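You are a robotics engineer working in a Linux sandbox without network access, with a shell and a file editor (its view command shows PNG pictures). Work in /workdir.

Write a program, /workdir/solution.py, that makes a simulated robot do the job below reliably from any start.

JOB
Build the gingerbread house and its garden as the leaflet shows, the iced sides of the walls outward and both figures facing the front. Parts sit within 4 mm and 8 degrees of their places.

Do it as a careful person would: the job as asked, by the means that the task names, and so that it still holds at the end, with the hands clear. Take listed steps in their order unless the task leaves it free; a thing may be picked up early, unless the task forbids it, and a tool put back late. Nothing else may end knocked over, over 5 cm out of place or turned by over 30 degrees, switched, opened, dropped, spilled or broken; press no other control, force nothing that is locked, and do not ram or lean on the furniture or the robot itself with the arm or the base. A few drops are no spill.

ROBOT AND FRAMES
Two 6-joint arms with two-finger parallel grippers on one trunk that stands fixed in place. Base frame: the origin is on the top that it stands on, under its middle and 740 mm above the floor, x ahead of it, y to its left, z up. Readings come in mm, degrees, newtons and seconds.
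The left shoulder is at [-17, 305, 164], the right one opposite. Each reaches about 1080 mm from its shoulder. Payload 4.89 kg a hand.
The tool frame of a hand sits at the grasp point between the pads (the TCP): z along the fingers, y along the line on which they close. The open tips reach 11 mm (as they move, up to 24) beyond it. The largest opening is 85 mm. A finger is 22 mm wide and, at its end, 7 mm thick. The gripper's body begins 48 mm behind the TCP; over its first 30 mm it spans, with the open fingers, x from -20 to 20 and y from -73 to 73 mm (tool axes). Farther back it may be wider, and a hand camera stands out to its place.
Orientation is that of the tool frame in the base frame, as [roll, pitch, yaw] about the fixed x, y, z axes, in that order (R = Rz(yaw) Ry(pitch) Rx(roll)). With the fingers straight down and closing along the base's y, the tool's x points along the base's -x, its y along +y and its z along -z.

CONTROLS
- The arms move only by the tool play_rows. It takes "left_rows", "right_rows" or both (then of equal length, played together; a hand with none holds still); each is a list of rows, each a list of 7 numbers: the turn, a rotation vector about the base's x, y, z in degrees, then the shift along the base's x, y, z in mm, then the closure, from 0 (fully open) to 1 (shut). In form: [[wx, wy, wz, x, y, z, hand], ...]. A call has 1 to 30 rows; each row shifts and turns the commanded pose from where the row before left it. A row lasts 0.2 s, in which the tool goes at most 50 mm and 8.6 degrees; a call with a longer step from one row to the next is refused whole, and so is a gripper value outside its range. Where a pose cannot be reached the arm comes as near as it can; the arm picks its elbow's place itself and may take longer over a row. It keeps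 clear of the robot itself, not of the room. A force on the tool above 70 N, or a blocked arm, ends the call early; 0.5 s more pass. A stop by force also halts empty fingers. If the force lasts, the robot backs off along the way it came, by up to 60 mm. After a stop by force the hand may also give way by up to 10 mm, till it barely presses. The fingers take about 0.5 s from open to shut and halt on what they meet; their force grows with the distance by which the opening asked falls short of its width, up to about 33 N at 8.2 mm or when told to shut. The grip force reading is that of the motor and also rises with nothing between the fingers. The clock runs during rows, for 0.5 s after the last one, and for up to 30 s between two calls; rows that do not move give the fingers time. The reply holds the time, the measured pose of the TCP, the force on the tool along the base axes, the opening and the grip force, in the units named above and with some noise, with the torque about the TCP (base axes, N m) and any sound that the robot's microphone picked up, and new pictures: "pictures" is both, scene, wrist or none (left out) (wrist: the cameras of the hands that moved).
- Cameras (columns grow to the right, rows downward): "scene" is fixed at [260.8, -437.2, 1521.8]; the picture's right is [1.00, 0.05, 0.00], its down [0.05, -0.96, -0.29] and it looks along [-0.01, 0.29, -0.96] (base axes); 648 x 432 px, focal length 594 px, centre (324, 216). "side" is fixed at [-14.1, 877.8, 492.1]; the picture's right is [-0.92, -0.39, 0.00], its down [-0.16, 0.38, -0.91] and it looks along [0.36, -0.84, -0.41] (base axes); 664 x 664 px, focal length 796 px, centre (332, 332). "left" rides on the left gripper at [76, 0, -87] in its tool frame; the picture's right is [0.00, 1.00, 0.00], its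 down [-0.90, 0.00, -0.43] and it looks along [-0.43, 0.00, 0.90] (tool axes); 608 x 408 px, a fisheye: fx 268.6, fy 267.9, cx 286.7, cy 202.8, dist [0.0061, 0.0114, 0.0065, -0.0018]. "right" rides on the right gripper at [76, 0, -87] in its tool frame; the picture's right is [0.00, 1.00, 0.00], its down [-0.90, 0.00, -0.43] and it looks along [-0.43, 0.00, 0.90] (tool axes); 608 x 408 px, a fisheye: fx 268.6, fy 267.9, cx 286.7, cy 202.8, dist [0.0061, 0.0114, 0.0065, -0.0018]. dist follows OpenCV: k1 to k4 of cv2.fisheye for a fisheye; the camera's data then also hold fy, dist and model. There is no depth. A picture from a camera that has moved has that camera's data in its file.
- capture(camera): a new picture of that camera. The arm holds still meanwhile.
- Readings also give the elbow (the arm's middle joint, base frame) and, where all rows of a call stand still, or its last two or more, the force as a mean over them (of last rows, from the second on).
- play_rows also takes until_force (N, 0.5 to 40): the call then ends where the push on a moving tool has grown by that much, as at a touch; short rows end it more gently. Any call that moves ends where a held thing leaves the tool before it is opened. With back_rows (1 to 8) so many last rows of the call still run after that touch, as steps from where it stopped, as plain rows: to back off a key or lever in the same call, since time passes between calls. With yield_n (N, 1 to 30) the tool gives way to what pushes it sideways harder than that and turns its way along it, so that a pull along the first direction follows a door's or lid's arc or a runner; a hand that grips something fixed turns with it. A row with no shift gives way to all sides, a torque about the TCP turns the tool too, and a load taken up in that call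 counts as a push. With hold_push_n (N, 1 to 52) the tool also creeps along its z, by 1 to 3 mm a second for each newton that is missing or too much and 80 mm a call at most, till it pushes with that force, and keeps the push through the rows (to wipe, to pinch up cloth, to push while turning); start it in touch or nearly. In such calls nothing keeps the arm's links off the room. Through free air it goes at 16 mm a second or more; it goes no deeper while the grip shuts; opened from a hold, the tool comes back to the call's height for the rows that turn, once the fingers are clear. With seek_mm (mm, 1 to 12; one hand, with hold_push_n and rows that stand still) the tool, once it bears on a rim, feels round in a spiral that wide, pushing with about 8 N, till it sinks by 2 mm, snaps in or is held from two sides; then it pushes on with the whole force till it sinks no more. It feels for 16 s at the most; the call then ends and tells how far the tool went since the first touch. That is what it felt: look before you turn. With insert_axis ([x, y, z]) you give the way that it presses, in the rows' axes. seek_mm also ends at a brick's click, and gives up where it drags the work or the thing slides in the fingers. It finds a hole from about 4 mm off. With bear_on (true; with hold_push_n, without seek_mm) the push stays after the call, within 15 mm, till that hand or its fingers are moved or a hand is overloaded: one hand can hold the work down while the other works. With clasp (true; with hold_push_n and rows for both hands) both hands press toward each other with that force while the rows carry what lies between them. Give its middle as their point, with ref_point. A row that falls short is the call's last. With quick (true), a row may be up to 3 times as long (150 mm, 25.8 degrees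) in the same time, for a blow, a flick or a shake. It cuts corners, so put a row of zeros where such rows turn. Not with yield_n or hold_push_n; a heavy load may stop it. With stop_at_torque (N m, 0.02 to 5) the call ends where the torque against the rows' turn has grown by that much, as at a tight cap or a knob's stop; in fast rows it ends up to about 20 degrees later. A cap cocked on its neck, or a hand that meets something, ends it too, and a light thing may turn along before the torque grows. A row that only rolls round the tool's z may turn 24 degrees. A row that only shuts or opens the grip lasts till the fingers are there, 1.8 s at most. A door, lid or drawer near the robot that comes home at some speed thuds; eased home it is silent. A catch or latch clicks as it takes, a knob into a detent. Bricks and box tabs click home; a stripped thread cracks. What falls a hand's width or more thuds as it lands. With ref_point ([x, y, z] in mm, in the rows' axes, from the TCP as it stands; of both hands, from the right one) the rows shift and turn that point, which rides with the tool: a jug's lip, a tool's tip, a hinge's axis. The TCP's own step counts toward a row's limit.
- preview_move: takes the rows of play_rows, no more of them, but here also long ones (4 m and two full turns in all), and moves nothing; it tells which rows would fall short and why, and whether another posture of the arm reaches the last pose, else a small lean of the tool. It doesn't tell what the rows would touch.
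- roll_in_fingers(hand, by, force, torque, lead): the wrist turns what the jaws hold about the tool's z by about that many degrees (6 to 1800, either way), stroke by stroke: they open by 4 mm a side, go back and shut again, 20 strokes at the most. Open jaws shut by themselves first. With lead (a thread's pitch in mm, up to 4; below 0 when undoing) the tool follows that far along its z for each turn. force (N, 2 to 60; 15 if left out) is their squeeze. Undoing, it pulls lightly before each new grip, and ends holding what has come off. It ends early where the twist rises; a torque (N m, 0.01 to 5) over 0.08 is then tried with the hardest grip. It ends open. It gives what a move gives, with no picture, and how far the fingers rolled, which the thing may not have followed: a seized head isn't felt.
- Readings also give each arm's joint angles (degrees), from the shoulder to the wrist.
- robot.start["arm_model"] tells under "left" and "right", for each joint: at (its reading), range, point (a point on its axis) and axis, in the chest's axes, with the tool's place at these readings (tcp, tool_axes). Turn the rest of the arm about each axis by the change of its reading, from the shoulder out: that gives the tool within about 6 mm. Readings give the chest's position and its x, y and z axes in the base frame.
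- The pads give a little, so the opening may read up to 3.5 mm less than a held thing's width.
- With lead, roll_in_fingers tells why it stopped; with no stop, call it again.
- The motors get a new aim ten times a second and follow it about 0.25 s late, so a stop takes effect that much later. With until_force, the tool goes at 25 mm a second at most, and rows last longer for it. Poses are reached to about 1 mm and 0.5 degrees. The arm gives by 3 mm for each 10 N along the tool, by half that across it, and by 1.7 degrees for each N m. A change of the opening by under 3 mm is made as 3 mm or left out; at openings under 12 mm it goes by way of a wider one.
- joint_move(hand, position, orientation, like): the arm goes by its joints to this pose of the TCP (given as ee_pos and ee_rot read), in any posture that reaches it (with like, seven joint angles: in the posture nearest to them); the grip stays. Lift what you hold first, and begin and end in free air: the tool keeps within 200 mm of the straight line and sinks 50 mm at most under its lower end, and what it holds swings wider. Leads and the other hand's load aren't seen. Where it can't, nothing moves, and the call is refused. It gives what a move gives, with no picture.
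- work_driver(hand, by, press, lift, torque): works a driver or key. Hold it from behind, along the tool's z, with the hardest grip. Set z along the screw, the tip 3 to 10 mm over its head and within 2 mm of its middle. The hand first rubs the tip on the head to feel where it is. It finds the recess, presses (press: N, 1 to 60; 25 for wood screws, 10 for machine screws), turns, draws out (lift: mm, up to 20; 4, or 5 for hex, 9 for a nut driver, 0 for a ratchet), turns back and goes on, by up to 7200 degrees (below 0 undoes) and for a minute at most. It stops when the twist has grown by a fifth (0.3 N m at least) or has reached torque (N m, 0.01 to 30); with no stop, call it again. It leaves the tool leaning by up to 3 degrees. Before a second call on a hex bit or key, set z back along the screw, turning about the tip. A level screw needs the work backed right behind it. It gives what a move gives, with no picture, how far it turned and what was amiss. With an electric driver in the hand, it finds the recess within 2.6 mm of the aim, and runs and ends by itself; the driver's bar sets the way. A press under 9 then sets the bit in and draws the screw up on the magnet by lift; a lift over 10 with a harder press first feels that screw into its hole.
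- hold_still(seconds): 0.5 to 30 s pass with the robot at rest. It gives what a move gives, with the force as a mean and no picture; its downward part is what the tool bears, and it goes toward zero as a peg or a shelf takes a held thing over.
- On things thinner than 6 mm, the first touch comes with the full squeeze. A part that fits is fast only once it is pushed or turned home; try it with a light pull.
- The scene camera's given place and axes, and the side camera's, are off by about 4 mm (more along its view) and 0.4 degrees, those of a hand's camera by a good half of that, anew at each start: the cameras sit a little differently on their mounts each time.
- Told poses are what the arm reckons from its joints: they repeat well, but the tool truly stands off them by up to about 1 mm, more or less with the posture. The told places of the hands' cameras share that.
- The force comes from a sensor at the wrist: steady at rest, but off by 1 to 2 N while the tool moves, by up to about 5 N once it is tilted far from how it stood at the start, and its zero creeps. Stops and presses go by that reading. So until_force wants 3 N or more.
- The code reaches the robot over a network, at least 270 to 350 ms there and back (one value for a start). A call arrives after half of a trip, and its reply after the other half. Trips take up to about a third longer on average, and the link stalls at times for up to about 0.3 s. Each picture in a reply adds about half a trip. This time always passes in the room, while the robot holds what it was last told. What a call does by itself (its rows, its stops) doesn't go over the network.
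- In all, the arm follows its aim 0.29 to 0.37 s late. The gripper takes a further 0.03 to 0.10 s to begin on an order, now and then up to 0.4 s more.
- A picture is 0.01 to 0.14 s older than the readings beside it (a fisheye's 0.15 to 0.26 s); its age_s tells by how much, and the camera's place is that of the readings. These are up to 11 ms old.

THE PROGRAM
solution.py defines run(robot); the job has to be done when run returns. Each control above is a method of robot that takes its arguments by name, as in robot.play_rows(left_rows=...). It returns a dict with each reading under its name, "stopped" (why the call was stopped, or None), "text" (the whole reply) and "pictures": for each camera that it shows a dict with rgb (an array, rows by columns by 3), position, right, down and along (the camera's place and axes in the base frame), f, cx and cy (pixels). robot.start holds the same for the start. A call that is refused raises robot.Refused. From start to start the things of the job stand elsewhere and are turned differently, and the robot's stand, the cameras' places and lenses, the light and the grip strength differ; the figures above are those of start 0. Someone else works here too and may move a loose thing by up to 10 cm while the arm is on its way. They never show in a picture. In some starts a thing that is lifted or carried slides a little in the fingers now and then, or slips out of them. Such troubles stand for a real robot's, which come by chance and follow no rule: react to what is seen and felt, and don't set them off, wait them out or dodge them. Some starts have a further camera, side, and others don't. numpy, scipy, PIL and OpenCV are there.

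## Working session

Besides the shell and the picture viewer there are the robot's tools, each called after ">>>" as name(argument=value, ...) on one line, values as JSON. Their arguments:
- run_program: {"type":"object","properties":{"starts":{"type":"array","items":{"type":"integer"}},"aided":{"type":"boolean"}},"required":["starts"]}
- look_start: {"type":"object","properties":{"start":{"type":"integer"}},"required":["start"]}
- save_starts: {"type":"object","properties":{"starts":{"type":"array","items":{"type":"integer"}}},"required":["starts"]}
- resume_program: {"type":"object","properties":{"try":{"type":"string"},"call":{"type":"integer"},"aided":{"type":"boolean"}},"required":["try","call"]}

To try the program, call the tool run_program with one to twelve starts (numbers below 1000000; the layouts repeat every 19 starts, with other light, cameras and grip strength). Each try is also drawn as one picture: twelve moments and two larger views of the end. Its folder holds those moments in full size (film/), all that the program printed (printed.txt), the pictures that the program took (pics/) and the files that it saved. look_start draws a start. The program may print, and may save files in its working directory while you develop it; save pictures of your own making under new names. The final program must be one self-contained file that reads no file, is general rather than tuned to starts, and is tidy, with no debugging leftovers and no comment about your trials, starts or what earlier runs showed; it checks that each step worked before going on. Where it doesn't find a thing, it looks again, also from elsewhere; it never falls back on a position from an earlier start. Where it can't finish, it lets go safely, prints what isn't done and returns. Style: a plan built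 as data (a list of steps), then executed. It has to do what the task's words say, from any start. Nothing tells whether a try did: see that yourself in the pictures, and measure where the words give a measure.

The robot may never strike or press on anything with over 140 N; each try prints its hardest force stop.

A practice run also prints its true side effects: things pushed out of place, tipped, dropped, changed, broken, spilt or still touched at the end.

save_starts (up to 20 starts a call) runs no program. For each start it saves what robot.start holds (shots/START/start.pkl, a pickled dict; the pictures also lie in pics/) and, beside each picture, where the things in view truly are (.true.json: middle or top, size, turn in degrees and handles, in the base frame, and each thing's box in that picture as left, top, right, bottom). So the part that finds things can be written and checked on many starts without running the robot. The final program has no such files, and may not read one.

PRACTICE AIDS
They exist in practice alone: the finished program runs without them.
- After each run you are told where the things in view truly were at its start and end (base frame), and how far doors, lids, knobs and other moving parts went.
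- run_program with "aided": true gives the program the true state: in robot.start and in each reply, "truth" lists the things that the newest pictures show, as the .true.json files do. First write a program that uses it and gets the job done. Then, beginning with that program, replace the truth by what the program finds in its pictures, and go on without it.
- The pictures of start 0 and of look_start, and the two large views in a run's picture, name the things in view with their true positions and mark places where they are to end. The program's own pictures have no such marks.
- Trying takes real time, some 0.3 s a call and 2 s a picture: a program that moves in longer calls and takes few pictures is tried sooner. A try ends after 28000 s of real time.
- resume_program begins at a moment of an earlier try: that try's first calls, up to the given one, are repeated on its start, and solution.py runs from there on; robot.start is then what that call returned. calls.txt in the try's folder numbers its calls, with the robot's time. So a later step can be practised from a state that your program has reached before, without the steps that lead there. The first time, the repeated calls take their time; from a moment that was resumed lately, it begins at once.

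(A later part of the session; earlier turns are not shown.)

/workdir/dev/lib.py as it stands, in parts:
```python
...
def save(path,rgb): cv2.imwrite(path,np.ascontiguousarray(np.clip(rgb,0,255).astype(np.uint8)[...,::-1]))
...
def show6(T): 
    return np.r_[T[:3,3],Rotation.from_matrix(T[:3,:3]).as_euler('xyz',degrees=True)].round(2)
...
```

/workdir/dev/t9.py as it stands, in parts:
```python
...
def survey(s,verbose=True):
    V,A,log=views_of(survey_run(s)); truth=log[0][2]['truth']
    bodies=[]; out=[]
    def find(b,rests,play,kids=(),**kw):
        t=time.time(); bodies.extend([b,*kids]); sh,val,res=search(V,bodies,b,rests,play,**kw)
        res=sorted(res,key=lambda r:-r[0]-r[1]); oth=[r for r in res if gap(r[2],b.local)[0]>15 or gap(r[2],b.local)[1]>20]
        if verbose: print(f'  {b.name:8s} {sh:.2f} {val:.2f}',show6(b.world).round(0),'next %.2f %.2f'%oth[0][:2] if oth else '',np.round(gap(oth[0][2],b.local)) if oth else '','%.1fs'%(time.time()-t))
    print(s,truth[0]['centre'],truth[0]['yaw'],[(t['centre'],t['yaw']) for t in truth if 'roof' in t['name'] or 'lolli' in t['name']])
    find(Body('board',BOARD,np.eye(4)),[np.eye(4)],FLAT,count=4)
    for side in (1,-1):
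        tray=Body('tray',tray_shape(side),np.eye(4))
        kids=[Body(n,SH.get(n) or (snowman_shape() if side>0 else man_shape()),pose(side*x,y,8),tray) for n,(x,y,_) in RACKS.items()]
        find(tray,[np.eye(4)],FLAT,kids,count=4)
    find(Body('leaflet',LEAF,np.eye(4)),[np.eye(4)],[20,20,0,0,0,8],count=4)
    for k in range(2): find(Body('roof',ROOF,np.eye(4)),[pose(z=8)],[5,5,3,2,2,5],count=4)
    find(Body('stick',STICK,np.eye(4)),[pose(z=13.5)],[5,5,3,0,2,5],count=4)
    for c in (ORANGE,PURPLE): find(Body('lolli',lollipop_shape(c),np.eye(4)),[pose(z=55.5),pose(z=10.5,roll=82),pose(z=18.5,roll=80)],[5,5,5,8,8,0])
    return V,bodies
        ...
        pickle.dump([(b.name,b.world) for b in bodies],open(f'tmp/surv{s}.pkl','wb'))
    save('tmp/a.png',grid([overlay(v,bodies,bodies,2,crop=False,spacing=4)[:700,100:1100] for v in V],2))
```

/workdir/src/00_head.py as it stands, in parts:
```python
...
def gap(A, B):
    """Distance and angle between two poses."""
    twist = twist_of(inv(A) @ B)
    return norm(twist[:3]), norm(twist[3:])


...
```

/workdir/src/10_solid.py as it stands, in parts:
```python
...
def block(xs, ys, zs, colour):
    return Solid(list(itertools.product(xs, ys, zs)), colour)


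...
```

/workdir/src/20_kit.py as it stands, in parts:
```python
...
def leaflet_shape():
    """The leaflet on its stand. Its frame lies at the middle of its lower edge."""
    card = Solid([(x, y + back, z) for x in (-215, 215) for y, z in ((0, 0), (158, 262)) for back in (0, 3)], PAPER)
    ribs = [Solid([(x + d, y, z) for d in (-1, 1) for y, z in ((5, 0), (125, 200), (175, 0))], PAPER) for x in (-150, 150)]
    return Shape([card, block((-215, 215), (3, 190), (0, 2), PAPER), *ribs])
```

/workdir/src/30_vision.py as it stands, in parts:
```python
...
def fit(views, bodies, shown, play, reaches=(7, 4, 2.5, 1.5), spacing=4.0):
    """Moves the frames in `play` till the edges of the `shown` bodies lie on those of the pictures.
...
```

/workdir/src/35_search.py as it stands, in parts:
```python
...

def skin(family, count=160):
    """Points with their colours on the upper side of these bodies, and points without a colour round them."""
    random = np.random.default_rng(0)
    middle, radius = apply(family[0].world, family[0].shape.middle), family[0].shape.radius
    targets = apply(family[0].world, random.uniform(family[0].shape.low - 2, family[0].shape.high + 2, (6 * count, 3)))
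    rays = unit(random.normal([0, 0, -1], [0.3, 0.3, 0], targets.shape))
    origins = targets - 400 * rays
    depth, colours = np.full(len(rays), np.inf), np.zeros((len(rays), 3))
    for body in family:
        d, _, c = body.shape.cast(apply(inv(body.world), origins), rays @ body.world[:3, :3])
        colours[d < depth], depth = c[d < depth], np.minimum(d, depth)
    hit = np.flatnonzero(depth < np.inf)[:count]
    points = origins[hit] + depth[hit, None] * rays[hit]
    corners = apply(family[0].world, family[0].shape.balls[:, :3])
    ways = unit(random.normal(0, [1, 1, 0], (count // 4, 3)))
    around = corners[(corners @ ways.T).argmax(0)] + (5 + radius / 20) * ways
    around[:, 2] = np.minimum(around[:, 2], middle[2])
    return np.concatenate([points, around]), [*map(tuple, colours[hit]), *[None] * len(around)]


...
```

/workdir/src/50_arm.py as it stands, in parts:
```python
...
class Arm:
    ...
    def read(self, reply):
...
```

View /workdir/tmp/a.png

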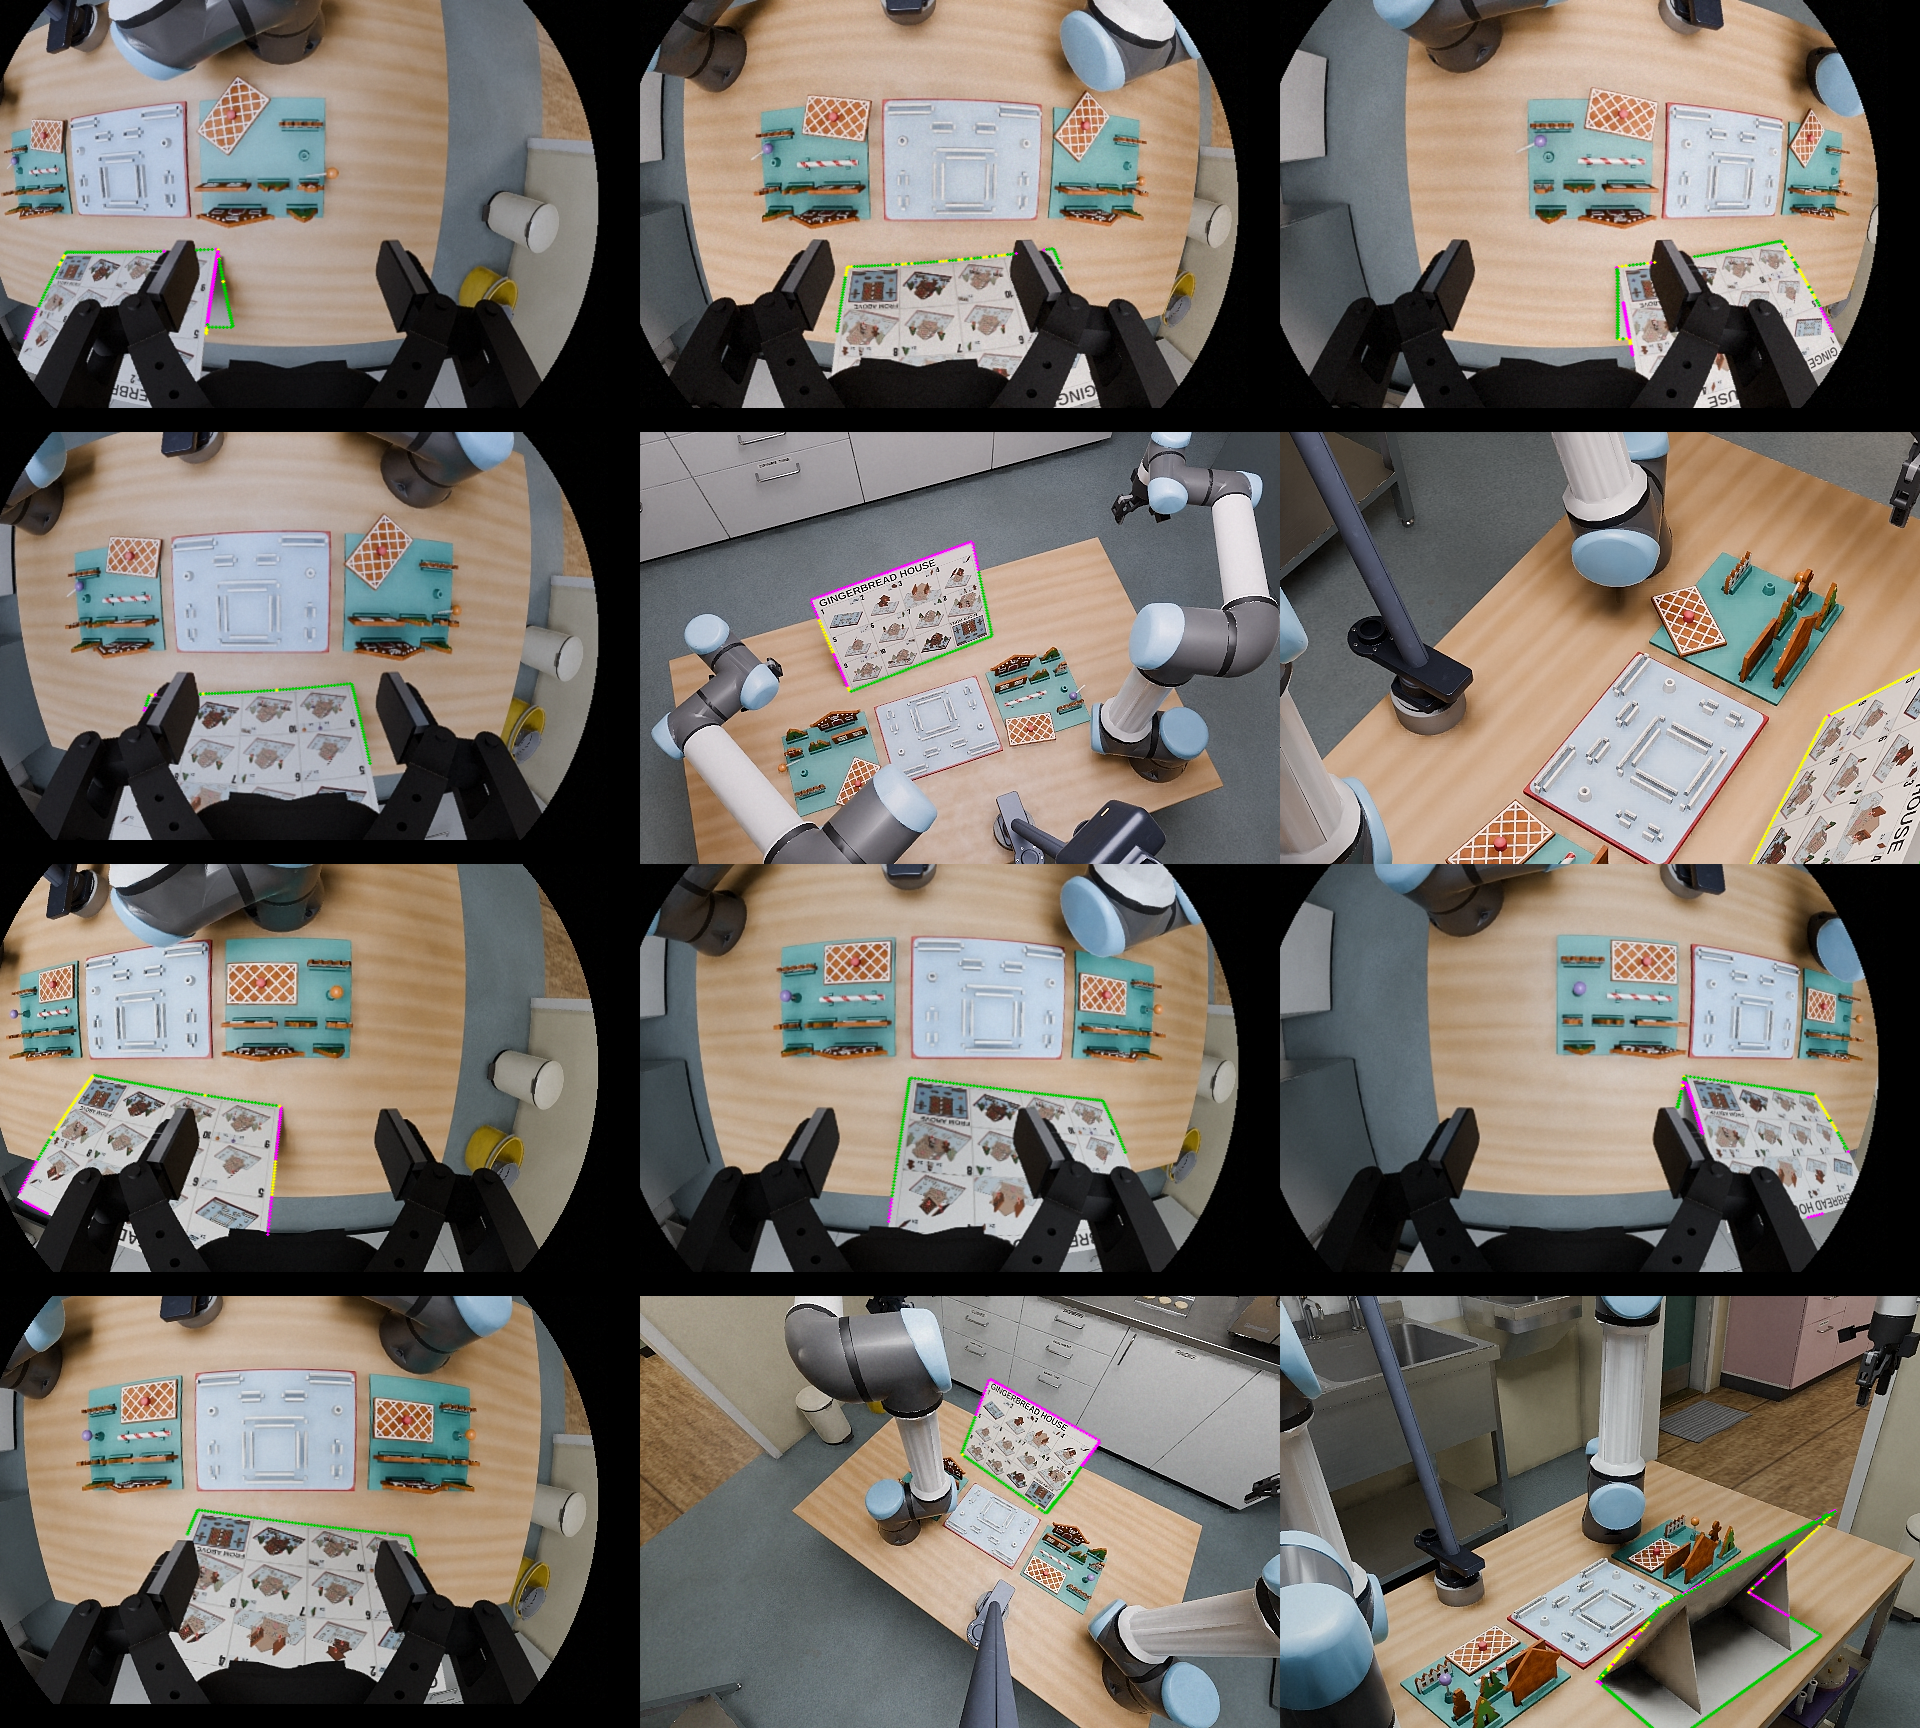

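```bash
cd /workdir; python3 - <<'EOF'
s=open('src/20_kit.py').read()
s=s.replace("for x in (-215, 215) for y, z in ((0, 0), (158, 262))","for x in (-211.5, 211.5) for y, z in ((0, 0), (149, 263.5))").replace("block((-215, 215), (3, 190), (0, 2), PAPER)","block((-210.5, 210.5), (3, 192), (0, 2), PAPER)").replace("((5, 0), (125, 200), (175, 0))","((5, 0), (120, 205), (175, 0))")
open('src/20_kit.py','w').write(s)
s=open('src/35_search.py').read()
s=s.replace("def skin(family, count=160)","def skin(family, count=150)").replace("(count // 4, 3)","(count // 2, 3)")
open('src/35_search.py','w').write(s)
s=open('dev/t9.py').read()
s=s.replace("""FLAT,count=4)
    for side""","""FLAT,count=4)
    b=bodies[0]; print('  cal',round(fit(V,[b],[b],{**{a.mount:[3,3,3,.2,.2,.2] for a in A.values()},b:[3,3,0,0,0,1]},(6,4,2.5,1.5))[b],2))
    for side""").replace("[20,20,0,0,0,8],count=4","[20,20,0,0,0,8],yaws=(-135,-44),area=np.array([[300,-350],[660,600.]]),count=4").replace("[5,5,3,2,2,5],count=4","[5,5,3,2,2,5],yaws=(0,180),count=4").replace("[5,5,3,0,2,5],count=4","[5,5,3,0,2,5],yaws=(0,180),count=4")
s=s.replace("""        if verbose: print(f'  {b.name:8s} {sh:.2f} {val:.2f}',show6(b.world).round(0),'next %.2f %.2f'%oth[0][:2] if oth else '',np.round(gap(oth[0][2],b.local)) if oth else '','%.1fs'%(time.time()-t))""",
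"""        p=show6(b.world).round(0).astype(int)
        print(f' {b.name[:4]} {sh:.2f}/{val:.2f}','(%.2f/%.2f)'%oth[0][:2] if oth else '',*(p[[0,1,2,5]] if b.name in('roof','lolli') else p[[5]]),end=';')""")
s=s.replace("print(s,truth[0]['centre'],truth[0]['yaw'],[(t['centre'],t['yaw']) for t in truth if 'roof' in t['name'] or 'lolli' in t['name']])","print('\\n',s,end=':')").replace("print('  cal',round(","(round(").replace("    save('tmp/a.png'","    if 0: save('tmp/a.png'")
open('dev/t9.py','w').write(s)
EOF
export OMP_NUM_THREADS=1 OPENBLAS_NUM_THREADS=1; (python3 dev/t9.py 0 1 2 3 4 5 6 7 8 9 > tmp/o1.txt &  python3 dev/t9.py 10 11 12 13 14 15 16 17 18 > tmp/o2.txt; wait); cat tmp/o1.txt tmp/o2.txt
```

```text
 0: boar 0.43/0.34 (0.18/0.34) -5; tray 0.69/0.19 (0.44/0.09) -89; tray 0.71/0.11 (0.26/-0.00) -92; leaf 0.81/0.28 (0.16/0.33) -88; roof 0.71/0.21 (0.68/0.21) 211 278 7 88; roof 0.68/0.21 (0.08/0.12) 181 -187 8 90; stic 0.89/0.42 (0.66/0.33) 91; loll 0.00/0.21 (0.02/0.18) 565 650 56 108; loll 0.80/0.15 (0.33/0.06) 258 -315 20 138;
 1: boar 0.86/0.62 (0.33/0.54) -90; tray 0.76/0.34 (0.26/0.24) -90; tray 0.75/0.28 (0.27/0.19) -92; leaf 0.71/0.47 (0.08/0.44) -84; roof 0.84/0.28 (0.83/0.27) 190 383 8 88; roof 0.83/0.27 (0.17/0.10) 190 -92 8 90; stic 0.91/0.44 (0.72/0.21) 90; loll 0.00/0.16 (0.00/0.14) 558 720 56 168; loll 0.95/0.07 (0.76/0.16) 225 -241 20 -127;
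 2: boar 0.49/0.60 (0.23/0.53) -90; tray 0.75/0.43 (0.52/0.31) -90; tray 0.76/0.31 (0.30/0.22) -93; leaf 0.73/0.44  -87; roof 0.88/0.34 (0.87/0.14) 191 336 6 87; roof 0.87/0.14 (0.17/0.02) 174 -125 8 85; stic 0.91/0.40 (0.73/0.19) 90; loll 0.00/0.18 (0.00/0.16) 558 680 56 -168; loll 0.95/0.04 (0.58/0.05) 131 -310 12 -127;
 3: boar 0.76/0.59 (0.29/0.52) -91; tray 0.69/0.31 (0.37/0.26) -83; tray 0.66/0.28 (0.26/0.17) -90; leaf 0.79/0.40 (0.11/0.42) -97; roof 0.64/0.28 (0.63/0.25) 245 -99 8 97; roof 0.63/0.25 (0.12/0.14) 241 388 6 90; stic 0.89/0.44 (0.70/0.23) 97; loll 0.00/0.13 (0.00/0.11) 578 720 56 -168; loll 0.81/0.07 (0.40/0.13) 235 -239 22 98;
 4: boar 0.68/0.60 (0.27/0.58) -175; tray 0.77/0.32 (0.25/0.27) -90; tray 0.14/0.34 (0.09/0.31) 179; leaf 0.74/0.34 (0.45/0.34) -93; roof 0.88/0.29 (0.14/0.12) 192 -92 8 90; roof 0.84/0.00 (0.20/-0.14) 243 329 7 94; stic 0.91/0.42 (0.75/0.26) 90; loll 0.00/0.15 (0.00/0.15) 555 720 56 24; loll 0.93/0.14 (0.32/0.02) 290 -308 11 21;
 5: boar 0.59/0.55 (0.24/0.48) -89; tray 0.71/0.32 (0.37/0.26) -90; tray 0.73/0.29 (0.27/0.20) -90; leaf 0.76/0.35  -85; roof 0.88/0.08 (0.87/0.08) 225 333 7 143; roof 0.87/0.08 (0.40/-0.03) 222 -132 8 80; stic 0.89/0.44 (0.69/0.22) 90; loll 0.00/0.20 (0.00/0.19) 570 688 56 156; loll 0.84/0.18 (0.51/0.15) 270 -274 15 -158;
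 6: boar 0.79/0.44 (0.30/0.37) -90; tray 0.75/0.31 (0.48/0.20) -90; tray 0.73/0.21 (0.07/0.21) -89; leaf 0.76/0.31 (0.36/0.32) -84; roof 0.85/0.29 (0.83/0.26) 194 284 7 91; roof 0.83/0.26 (0.15/0.10) 193 -190 8 90; stic 0.94/0.45 (0.72/0.24) 90; loll 0.00/0.14 (0.00/0.12) 530 635 56 168; loll 0.94/0.07 (0.42/-0.10) 282 -393 11 -1;
 7: boar 0.68/0.35 (0.30/0.33) -89; tray 0.74/0.20 (0.44/0.16) -89; tray 0.72/0.16 (0.21/0.16) -93; leaf 0.80/0.25 (0.10/0.26) -96; roof 0.83/0.25 (0.84/0.24) 228 339 9 87; roof 0.84/0.24 (0.39/0.08) 255 -144 6 91; stic 0.90/0.43 (0.53/0.37) 91; loll 0.00/0.19 (0.00/0.19) 590 680 56 -120; loll 0.80/0.16 (0.49/0.04) 289 -276 11 180;
 8: boar 0.78/0.45 (0.28/0.40) 10; tray 0.68/0.19 (0.46/0.17) -87; tray 0.69/0.18 (0.26/0.11) -90; leaf 0.73/0.27 (0.09/0.30) -92; roof 0.67/0.24 (0.61/0.23) 191 384 6 90; roof 0.61/0.23 (0.27/0.08) 188 -101 9 93; stic 0.88/0.44 (0.89/0.22) 93; loll 0.00/0.20 (0.00/0.17) 558 718 56 168; loll 0.80/0.20 (0.42/0.06) 222 -214 19 -155;
 9: boar 0.64/0.55 (0.26/0.47) -93; tray 0.71/0.27 (0.49/0.25) -90; tray 0.74/0.27 (0.30/0.21) -89; leaf 0.70/0.37 (0.32/0.39) -93; roof 0.80/0.27 (0.74/0.25) 185 385 8 91; roof 0.74/0.25 (0.22/0.06) 190 -91 7 90; stic 0.92/0.46 (0.73/0.27) 90; loll 0.00/0.17 (0.00/0.14) 560 720 56 -168; loll 0.77/0.04 (0.47/0.10) 155 -223 18 109;
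 10: boar 0.74/0.40 (0.29/0.36) -90; tray 0.70/0.19 (0.22/0.15) -90; tray 0.71/0.16 (0.24/0.08) -88; leaf 0.76/0.22 (0.10/0.20) -97; roof 0.80/0.26 (0.77/0.25) 242 330 7 92; roof 0.77/0.25 (0.14/0.11) 247 -143 8 90; stic 0.91/0.44 (0.76/0.33) 90; loll 0.00/0.24 (0.00/0.22) 578 685 56 -168; loll 0.90/0.15 (0.44/0.02) 326 -261 20 169;
 11: boar 0.63/0.34 (0.28/0.31) -93; tray 0.74/0.23 (0.28/0.06) -89; tray 0.71/0.15 (0.26/0.04) -88; leaf 0.72/0.24 (0.07/0.13) -85; roof 0.82/0.25 (0.83/0.24) 233 287 7 92; roof 0.83/0.24 (0.15/0.12) 226 -193 9 91; stic 0.60/0.28 (0.54/0.30) 90; loll 0.00/0.25 (0.00/0.24) 580 655 56 -168; loll 0.90/0.06 (0.52/0.09) 209 -320 21 63;
 12: boar 0.73/0.21 (0.29/0.22) -91; tray 0.39/0.16 (0.26/0.12) -95; tray 0.39/0.11 (0.13/-0.02) -88; leaf 0.84/0.18 (0.20/0.21) -86; roof 0.75/0.19 (0.29/0.08) 256 -134 7 91; roof 0.29/0.01 (0.21/-0.06) 268 312 8 159; stic 0.00/0.47 (0.06/0.34) 168; loll 0.00/0.24 (0.00/0.21) 572 688 56 -168; loll 0.82/0.03 (0.22/-0.17) 312 -307 12 42;
 13: boar 0.75/0.63 (0.30/0.58) -90; tray 0.75/0.37 (0.45/0.26) -90; tray 0.77/0.27 (0.21/0.27) -93; leaf 0.76/0.43 (0.16/0.43) -95; roof 0.84/0.31 (0.85/0.29) 237 342 7 87; roof 0.85/0.29 (0.17/0.10) 230 -131 8 90; stic 0.92/0.40 (0.71/0.18) 89; loll 0.00/0.21 (0.00/0.17) 582 680 56 168; loll 0.86/0.15 (0.76/0.15) 304 -298 12 37;
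 14: boar 0.92/0.62 (0.35/0.55) -90; tray 0.79/0.35 (0.32/0.23) -90; tray 0.31/0.19 (0.14/0.26) 90; leaf 0.73/0.43 (0.11/0.45) -98; roof 0.89/0.30 (0.84/0.31) 191 -92 8 90; roof 0.84/0.31 (0.36/0.03) 232 386 8 89; stic 0.93/0.41 (0.73/0.18) 90; loll 0.71/0.14 (0.66/0.19) 249 507 56 156; loll 0.78/0.27 (0.79/0.26) 245 -210 56 132;
 15: boar 0.79/0.55 (0.31/0.49) -90; tray 0.77/0.31 (0.41/0.25) -90; tray 0.76/0.26 (0.21/0.19) -87; leaf 0.80/0.32 (0.07/0.28) -93; roof 0.86/0.28 (0.86/0.27) 225 334 7 93; roof 0.86/0.27 (0.16/0.11) 242 -140 8 90; stic 0.91/0.43 (0.77/0.26) 90; loll 0.00/0.20 (0.00/0.19) 572 685 56 -132; loll 0.80/0.25 (0.44/0.02) 213 -238 12 -176;
 16: boar 0.80/0.53 (0.30/0.46) -86; tray 0.68/0.26 (0.42/0.20) -90; tray 0.69/0.21 (0.19/0.16) -92; leaf 0.71/0.38 (0.11/0.43) -84; roof 0.69/0.25 (0.65/0.24) 226 337 7 88; roof 0.65/0.24 (0.10/0.12) 243 -141 6 90; stic 0.87/0.46 (0.71/0.30) 90; loll 0.00/0.21 (0.00/0.20) 578 685 56 -168; loll 0.68/0.15 (0.66/0.16) 196 -254 11 -3;
 17: boar 0.72/0.45 (0.29/0.41) -92; tray 0.40/0.19 (0.28/0.15) -93; tray 0.40/0.16 (0.12/0.07) -90; leaf 0.77/0.24 (0.09/0.28) -89; roof 0.74/0.23 (0.75/0.21) 250 391 9 87; roof 0.75/0.21 (0.09/0.10) 241 -91 6 90; stic 0.85/0.42 (0.72/0.33) 90; loll 0.00/0.15 (0.00/0.14) 578 720 56 -168; loll 0.75/0.10 (0.74/0.10) 296 -210 53 132;
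 18: boar 0.68/0.16 (0.23/0.16) -90; tray 0.29/0.02 (0.22/0.01) 89; tray 0.38/0.06 (0.13/-0.06) -90; leaf 0.73/0.14 (0.41/0.15) -91; roof 0.67/0.19 (0.26/0.09) 243 -139 7 90; roof 0.68/-0.02 (0.22/0.05) 247 329 8 -180; stic 0.00/0.52 (0.00/0.51) 12; loll 0.00/0.22 (0.00/0.20) 578 688 56 -168; loll 0.02/-0.01 (0.00/-0.01) 398 13 19 58;
```

```bash
cd /workdir && wc -l src/*.py dev/*.py && cat src/00_head.py src/10_solid.py src/20_kit.py
```

```text
   74 src/00_head.py
  112 src/10_solid.py
  164 src/20_kit.py
  233 src/30_vision.py
  122 src/35_search.py
  138 src/40_robot.py
  172 src/50_arm.py
   78 dev/base.py
   64 dev/boardfit.py
   22 dev/calib0.py
   24 dev/explore1.py
   38 dev/explore2.py
   17 dev/fake.py
   21 dev/kin0.py
  102 dev/lib.py
   31 dev/rec.py
   10 dev/survey0.py
   12 dev/t1.py
   21 dev/t10.py
   32 dev/t11.py
   18 dev/t12.py
   18 dev/t2.py
   25 dev/t3.py
   19 dev/t4.py
   27 dev/t5.py
    9 dev/t6.py
   18 dev/t7.py
   20 dev/t8.py
   29 dev/t9.py
   13 dev/util.py
 1683 total
import functools
import itertools
import math
from dataclasses import dataclass

import cv2
import numpy as np
from scipy.spatial import ConvexHull
from scipy.spatial.transform import Rotation

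# ----------------------------------------------------------------------------
# Poses (4 x 4 matrices, mm and degrees)
# ----------------------------------------------------------------------------


def pose(x=0.0, y=0.0, z=0.0, roll=0.0, pitch=0.0, yaw=0.0):
    T = np.eye(4)
    T[:3, :3] = Rotation.from_euler("xyz", [roll, pitch, yaw], degrees=True).as_matrix()
    T[:3, 3] = x, y, z
    return T


def twisted(twist):
    """The pose of a shift and a rotation vector."""
    T = np.eye(4)
    T[:3, :3] = Rotation.from_rotvec(twist[3:], degrees=True).as_matrix()
    T[:3, 3] = twist[:3]
    return T


def twist_of(T):
    return np.r_[T[:3, 3], Rotation.from_matrix(T[:3, :3]).as_rotvec(degrees=True)]


def inv(T):
    out = np.eye(4)
    out[:3, :3] = T[:3, :3].T
    out[:3, 3] = -T[:3, :3].T @ T[:3, 3]
    return out


def apply(T, points):
    return np.asarray(points, float) @ T[:3, :3].T + T[:3, 3]


def shifted(T, shift):
    out = T.copy()
    out[:3, 3] += shift
    return out


def norm(v):
    return np.linalg.norm(v, axis=-1)


def unit(v):
    v = np.asarray(v, float)
    return v / np.maximum(norm(v), 1e-9)[..., None]


def gap(A, B):
    """Distance and angle between two poses."""
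    twist = twist_of(inv(A) @ B)
    return norm(twist[:3]), norm(twist[3:])


def heading(T):
    return math.degrees(math.atan2(T[1, 0], T[0, 0]))


UP = np.array([0.0, 0.0, 1.0])
FINGERS_DOWN = pose(pitch=180)


# ----------------------------------------------------------------------------
# Shapes, made of coloured convex solids
# ----------------------------------------------------------------------------

WOOD = (210, 182, 150)
TEAL = (120, 185, 180)
BISCUIT = (188, 110, 45)
SNOW = (206, 216, 230)
ICING = (238, 235, 232)
RED = (215, 90, 95)
GREEN = (70, 135, 45)
YELLOW = (235, 190, 60)
ORANGE = (240, 155, 55)
PURPLE = (170, 140, 220)
PAPER = (200, 197, 194)
BLACK = (45, 43, 43)
ROOM = (150, 155, 160)


class Solid:
    def __init__(self, points, colour, hard=True):
        self.points, self.colour, self.hard = np.asarray(points, float), colour, hard
        hull = ConvexHull(self.points)
        self.planes, face = np.unique(hull.equations.round(4) + 0.0, axis=0, return_inverse=True)
        face = face.ravel()
        self.edges = np.array([
            [*np.delete(hull.simplices[i], k), face[i], face[j]]
            for i, around in enumerate(hull.neighbors) for k, j in enumerate(around)
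            if i < j and face[i] != face[j]])
        self.low, self.high = self.points.min(0), self.points.max(0)


class Shape:
    def __init__(self, solids):
        self.solids = solids
        self.ends = np.concatenate([s.points[s.edges[:, :2]] for s in solids])
        self.sides = np.concatenate([s.planes[s.edges[:, 2:], :3] for s in solids])
        self.lows = np.array([s.low for s in solids])
        self.highs = np.array([s.high for s in solids])
        self.low, self.high = self.lows.min(0), self.highs.max(0)
        self.middle, self.radius = (self.low + self.high) / 2, norm(self.high - self.low) / 2

    def balls(self):
        """Small balls along the edges."""
        edges = np.concatenate([s.points[s.edges[:, :2]] for s in self.solids if s.hard])
        points = np.concatenate([np.linspace(a, b, int(norm(b - a) / 4) + 2) for a, b in edges])
        _, first = np.unique(np.round(points / 6), axis=0, return_index=True)
        return np.c_[points[first], np.full(len(first), 0.5)]

    def cast(self, origin, rays):
        """Depth, face normal and colour where each ray first meets the shape."""
        depth = np.full(len(rays), np.inf)
        normal, colour = np.zeros((len(rays), 3)), np.zeros((len(rays), 3))
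        origin = np.broadcast_to(origin, rays.shape)
        slope = 1 / np.where(np.abs(rays) < 1e-9, 1e-9, rays)

        def crossing(index, low, high):
            a, b = (low - origin[index]) * slope[index], (high - origin[index]) * slope[index]
            near, far = np.minimum(a, b).T, np.maximum(a, b).T
            leave = np.minimum(np.minimum(far[0], far[1]), far[2])
            return index[(np.maximum(np.maximum(near[0], near[1]), near[2]) <= leave) & (leave > 0)]

        inside = crossing(np.arange(len(rays)), self.low, self.high)
        for solid in self.solids if len(inside) else ():
            index = crossing(inside, solid.low, solid.high)
            if not len(index):
                continue
            rate = rays[index] @ solid.planes[:, :3].T
            rate[np.abs(rate) < 1e-9] = 1e-9
            t = -(origin[index] @ solid.planes[:, :3].T + solid.planes[:, 3]) / rate
            entries = np.where(rate < 0, t, -np.inf)
            enter = entries.max(1)
            hit = (enter < np.where(rate > 0, t, np.inf).min(1)) & (enter > 0) & (enter < depth[index])
            depth[index[hit]] = enter[hit]
            normal[index[hit]] = solid.planes[entries.argmax(1)[hit], :3]
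            colour[index[hit]] = solid.colour
        return depth, normal, colour


def block(xs, ys, zs, colour):
    return Solid(list(itertools.product(xs, ys, zs)), colour)


def slab(outline, ys, colour, hard=True):
    """An outline in x and z, drawn out along y."""
    return Solid([(x, y, z) for x, z in outline for y in ys], colour, hard)


def layer(outline, zs, colour, hard=True):
    """An outline in x and y, drawn out along z."""
    return Solid([(x, y, z) for x, y in outline for z in zs], colour, hard)


def lathe(profile, colour, at=np.eye(4), sides=16):
    """A profile of (radius, z) pairs, turned about z."""
    turn = np.arange(sides) * 2 * np.pi / sides
    return Solid(apply(at, [(r * np.cos(a), r * np.sin(a), z) for r, z in profile for a in turn]), colour)


def arc(x, y, radius, first, last, count=7):
    return [(x + radius * np.cos(a), y + radius * np.sin(a)) for a in np.radians(np.linspace(first, last, count))]


def mirrored(outline):
    return [(-x, z) for x, z in outline]


def symmetric(outline):
    return list(outline) + mirrored(outline)


# ----------------------------------------------------------------------------
# The kit. A flat part's frame lies at the middle of its foot, z up, its iced side toward -y
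# ----------------------------------------------------------------------------

THICKNESS = 7.0
TRAY_TOP = 8.0
BOARD_TOP = 12.0
RAIL_TOP = 22.0
SOCKET_TOP = 26.0
BALL_RADIUS = 10.5
BALL_HEIGHT = 47.5
STICK_RADIUS = 5.0
GUMDROP_RADIUS = 8.3
ROOF_PITCH = 40.0
FRONT = (-3.8, -3.4)


def box(x0, x1, z0, z1):
    return [(x0, z0), (x1, z0), (x1, z1), (x0, z1)]


def both_sides(*outlines):
    return [*outlines, *map(mirrored, outlines)]


def inset(outline, by):
    points = np.array(outline, float)
    points = points[ConvexHull(points).vertices]
    normals = unit(np.roll(points, -1, 0) - points)[:, ::-1] * [1, -1]
    before = np.roll(normals, 1, 0)
    return points - by * (normals + before) / (1 + (normals * before).sum(1))[:, None]


def biscuit(outlines, coat=None, piping=()):
    """A flat part: its convex pieces, a coat of icing on both sides, and what is piped on its front."""
    solids = [slab(outline, (-THICKNESS / 2, THICKNESS / 2), BISCUIT) for outline in outlines]
    if coat:
        solids += [slab(inset(outline, 0.9), (-3.7, 3.7), coat, hard=False) for outline in outlines]
    for level, (outline, colour) in enumerate(piping):
        solids.append(slab(outline, (FRONT[0] - 0.02 * level, FRONT[1]), colour, hard=False))
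    return Shape(solids)


def gable_shape():
    door = [arc(0, 36, radius, 0, 180) + [(-radius, 12), (radius, 12)] for radius in (14.5, 11)]
    piping = [(door[0], ICING), (door[1], RED)]
    piping += [(outline, ICING) for outline in both_sides(box(22.5, 42, 23.5, 45))]
    piping += [(outline, BISCUIT) for outline in both_sides(box(25.5, 39, 26.5, 42))]
    pieces = [symmetric([(50, 0), (50, 62), (0, 104)]),
              *both_sides([(49, 41.5), (59.8, 47.6), (63, 51.3), (49, 62.9)],
                          [(59.8, 47.6), (66.3, 55.2), (61.9, 58.9), (55.4, 51.3)])]
    return biscuit(pieces, piping=piping)


def wall_shape():
    piping = [(outline, ICING) for outline in both_sides(box(8.3, 31.7, 20.3, 45.7))]
    piping += [(outline, YELLOW) for outline in both_sides(box(11.3, 28.7, 23.3, 42.7))]
    return biscuit([box(-44, 44, 0, 56)], piping=piping)


def forked_shape():
    return biscuit([symmetric([(28, 0), (28, 12), (14.6, 32.6)]),
                    *both_sides([(4.1, 29.6), (21.4, 29.6), (10.6, 50), (4.1, 50)],
                                [(4.1, 48), (15.4, 48), (8.8, 60), (6, 60), (4.1, 57)])], GREEN)


def pointed_shape():
    return biscuit([symmetric([(15.4, 48), (0, 76)]), box(-9, 9, 33.4, 51),
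                    *both_sides([(6, 0), (28, 0), (28, 12), (14.6, 32.6), (4.1, 32.6), (4.1, 3)],
                                [(4.1, 29.6), (21.4, 29.6), (10.6, 50), (4.1, 50)])], GREEN)


def fence_shape():
    pickets = [[(x - 4.5, 0), (x + 4.5, 0), (x + 4.5, 31), (x, 36), (x - 4.5, 31)] for x in np.arange(-2, 3) * 15.75]
    return biscuit([box(-36, 36, 0, 11), box(-36, 36, 21, 26), *pickets], ICING)


def snowman_shape():
    rounds = [box(-16, 16, 0, 12), arc(0, 23, 16, 0, 340, 18), arc(0, 45, 11.3, 0, 330, 12)]
    hat = [box(-11.5, 11.5, 53.5, 57.5), box(-8, 8, 55, 66)]
    piping = [(inset(outline, 0.9), ICING) for outline in rounds] + [(inset(outline, 0.9), BLACK) for outline in hat]
    return biscuit(rounds + hat, piping=piping + [(box(-9.5, 9.5, 35, 39), RED)])


def man_shape():
    return biscuit([box(-16, 16, 0, 12), symmetric([(15, 12), (9, 30), (9, 46)]), arc(0, 54, 10, 0, 330, 12),
                    symmetric([(20, 35), (21.5, 39), (20, 44), (5, 45)])])


def roof_shape():
    solids = [block((-62, 62), (-37.5, 37.5), (0, THICKNESS), BISCUIT),
              lathe([(GUMDROP_RADIUS, THICKNESS), (GUMDROP_RADIUS, 17.5), (6.8, 20.6), (4.4, 23)], RED)]
    strips = [box(-59.8, 59.8, s * 31.8, s * 35.3) for s in (-1, 1)]
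    strips += [box(s * 56.3, s * 59.8, -33, 33) for s in (-1, 1)]
    for slope, offset in itertools.product((-1, 1), np.arange(-3, 4) * 25.0):
        ends = max(-57.5, offset - 33), min(57.5, offset + 33)
        strips.append([(x + d, slope * (x - d - offset)) for x in ends for d in (-1.2, 1.2)])
    return Shape(solids + [layer(strip, (THICKNESS - 0.1, THICKNESS + 1), ICING, hard=False) for strip in strips])


def stick_shape():
    return Shape([lathe([(STICK_RADIUS, -60), (STICK_RADIUS, 60)], ICING, pose(pitch=90))])


def lollipop_shape(colour):
    """Its frame lies at the middle of the ball, with the stick along -z."""
    return Shape([lathe(arc(0, 0, BALL_RADIUS + 0.1, -80, 80, 9), colour),
                  lathe([(2.3, -BALL_HEIGHT), (2.3, -9)], ICING, sides=12)])


def rail(at, span, clear, foot, top, colour):
    """A rail along x, `clear` away from the axis on its +y side, with a lead-in at its top."""
    profile = [(0, foot), (0, top - 2), (2, top), (5.2, top), (7, foot)]
    return Solid(apply(at, [(x, clear + y, z) for y, z in profile for x in span]), colour)


def groove(at, span, clear, foot, top, colour):
    return [rail(at, span, clear, foot, top, colour),
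            rail(at @ pose(yaw=180), [-x for x in span], clear, foot, top, colour)]


def board_shape():
    """Its frame lies under its middle, with x to the right and the front toward -y."""
    icing = BOARD_TOP, RAIL_TOP, ICING

    def stops(at, half):
        return groove(at @ pose(yaw=90), (-3.4, 3.4), half + 0.7, *icing)

    corners = [arc(x * 129, y * 94, 12, a, a + 90, 5) for x, y, a in ((1, 1, 0), (-1, 1, 90), (-1, -1, 180), (1, -1, 270))]
    solids = [block((-145, 145), (-110, 110), (0, 8.6), RED), layer(sum(corners, []), (8, BOARD_TOP + 0.3), SNOW)]
    for at in (pose(0, -12.5), pose(0, 84.5, yaw=180)):
        solids += [rail(at, (-34, 34), 3.8, *icing), rail(at @ pose(yaw=180), (-50, 50), 3.8, *icing), *stops(at, 50)]
    for at, half in ((pose(-34, -58), 16), (pose(40, -58), 16), (pose(-96, -90), 36), (pose(96, -90), 36)):
        solids += groove(at, (-half, half), 3.8, *icing) + stops(at, half)
    for side in (-1, 1):
        tree = pose(side * 108, 52, yaw=90)
        solids += groove(pose(side * 46.5, 36, yaw=90), (-32, 32), 3.8, *icing) + stops(tree, 28)
        solids += groove(tree, (10.2, 26), 3.8, *icing) + groove(tree, (-26, -10.2), 3.8, *icing)
        solids.append(lathe([(10, BOARD_TOP), (7.1, SOCKET_TOP)], ICING, pose(side * 108, -34)))
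    return Shape(solids)


# Middle and half length of the right tray's racks; the left tray is its mirror image.
RACKS = {"gable": (-42, 92, 40), "wall": (-64, 46, 35), "forked": (20, 46, 27.7), "pointed": (70, 92, 27.7),
         "figure": (82, 46, 17.5), "fence": (66, -58, 31.6)}


def tray_shape(side):
    solids = [block((-113.4 * side, 109.6 * side), (-107.5, 107.5), (0, TRAY_TOP), TEAL),
              lathe([(10, TRAY_TOP), (6.6, 21)], TEAL, pose(side * 73.4, -5.5))]
    for x, y, half in RACKS.values():
        solids += groove(pose(side * x, y), (-half, half), 3.9, TRAY_TOP, 18.2, TEAL)
    for x in (-77, 3) if side > 0 else ():
        solids += groove(pose(x, 2), (-4, 4), 5.5, TRAY_TOP, 14, TEAL)
    return Shape(solids)


def leaflet_shape():
    """The leaflet on its stand. Its frame lies at the middle of its lower edge."""
    card = Solid([(x, y + back, z) for x in (-211.5, 211.5) for y, z in ((0, 0), (149, 263.5)) for back in (0, 3)], PAPER)
    ribs = [Solid([(x + d, y, z) for d in (-1, 1) for y, z in ((5, 0), (120, 205), (175, 0))], PAPER) for x in (-150, 150)]
    return Shape([card, block((-210.5, 210.5), (3, 192), (0, 2), PAPER), *ribs])
```

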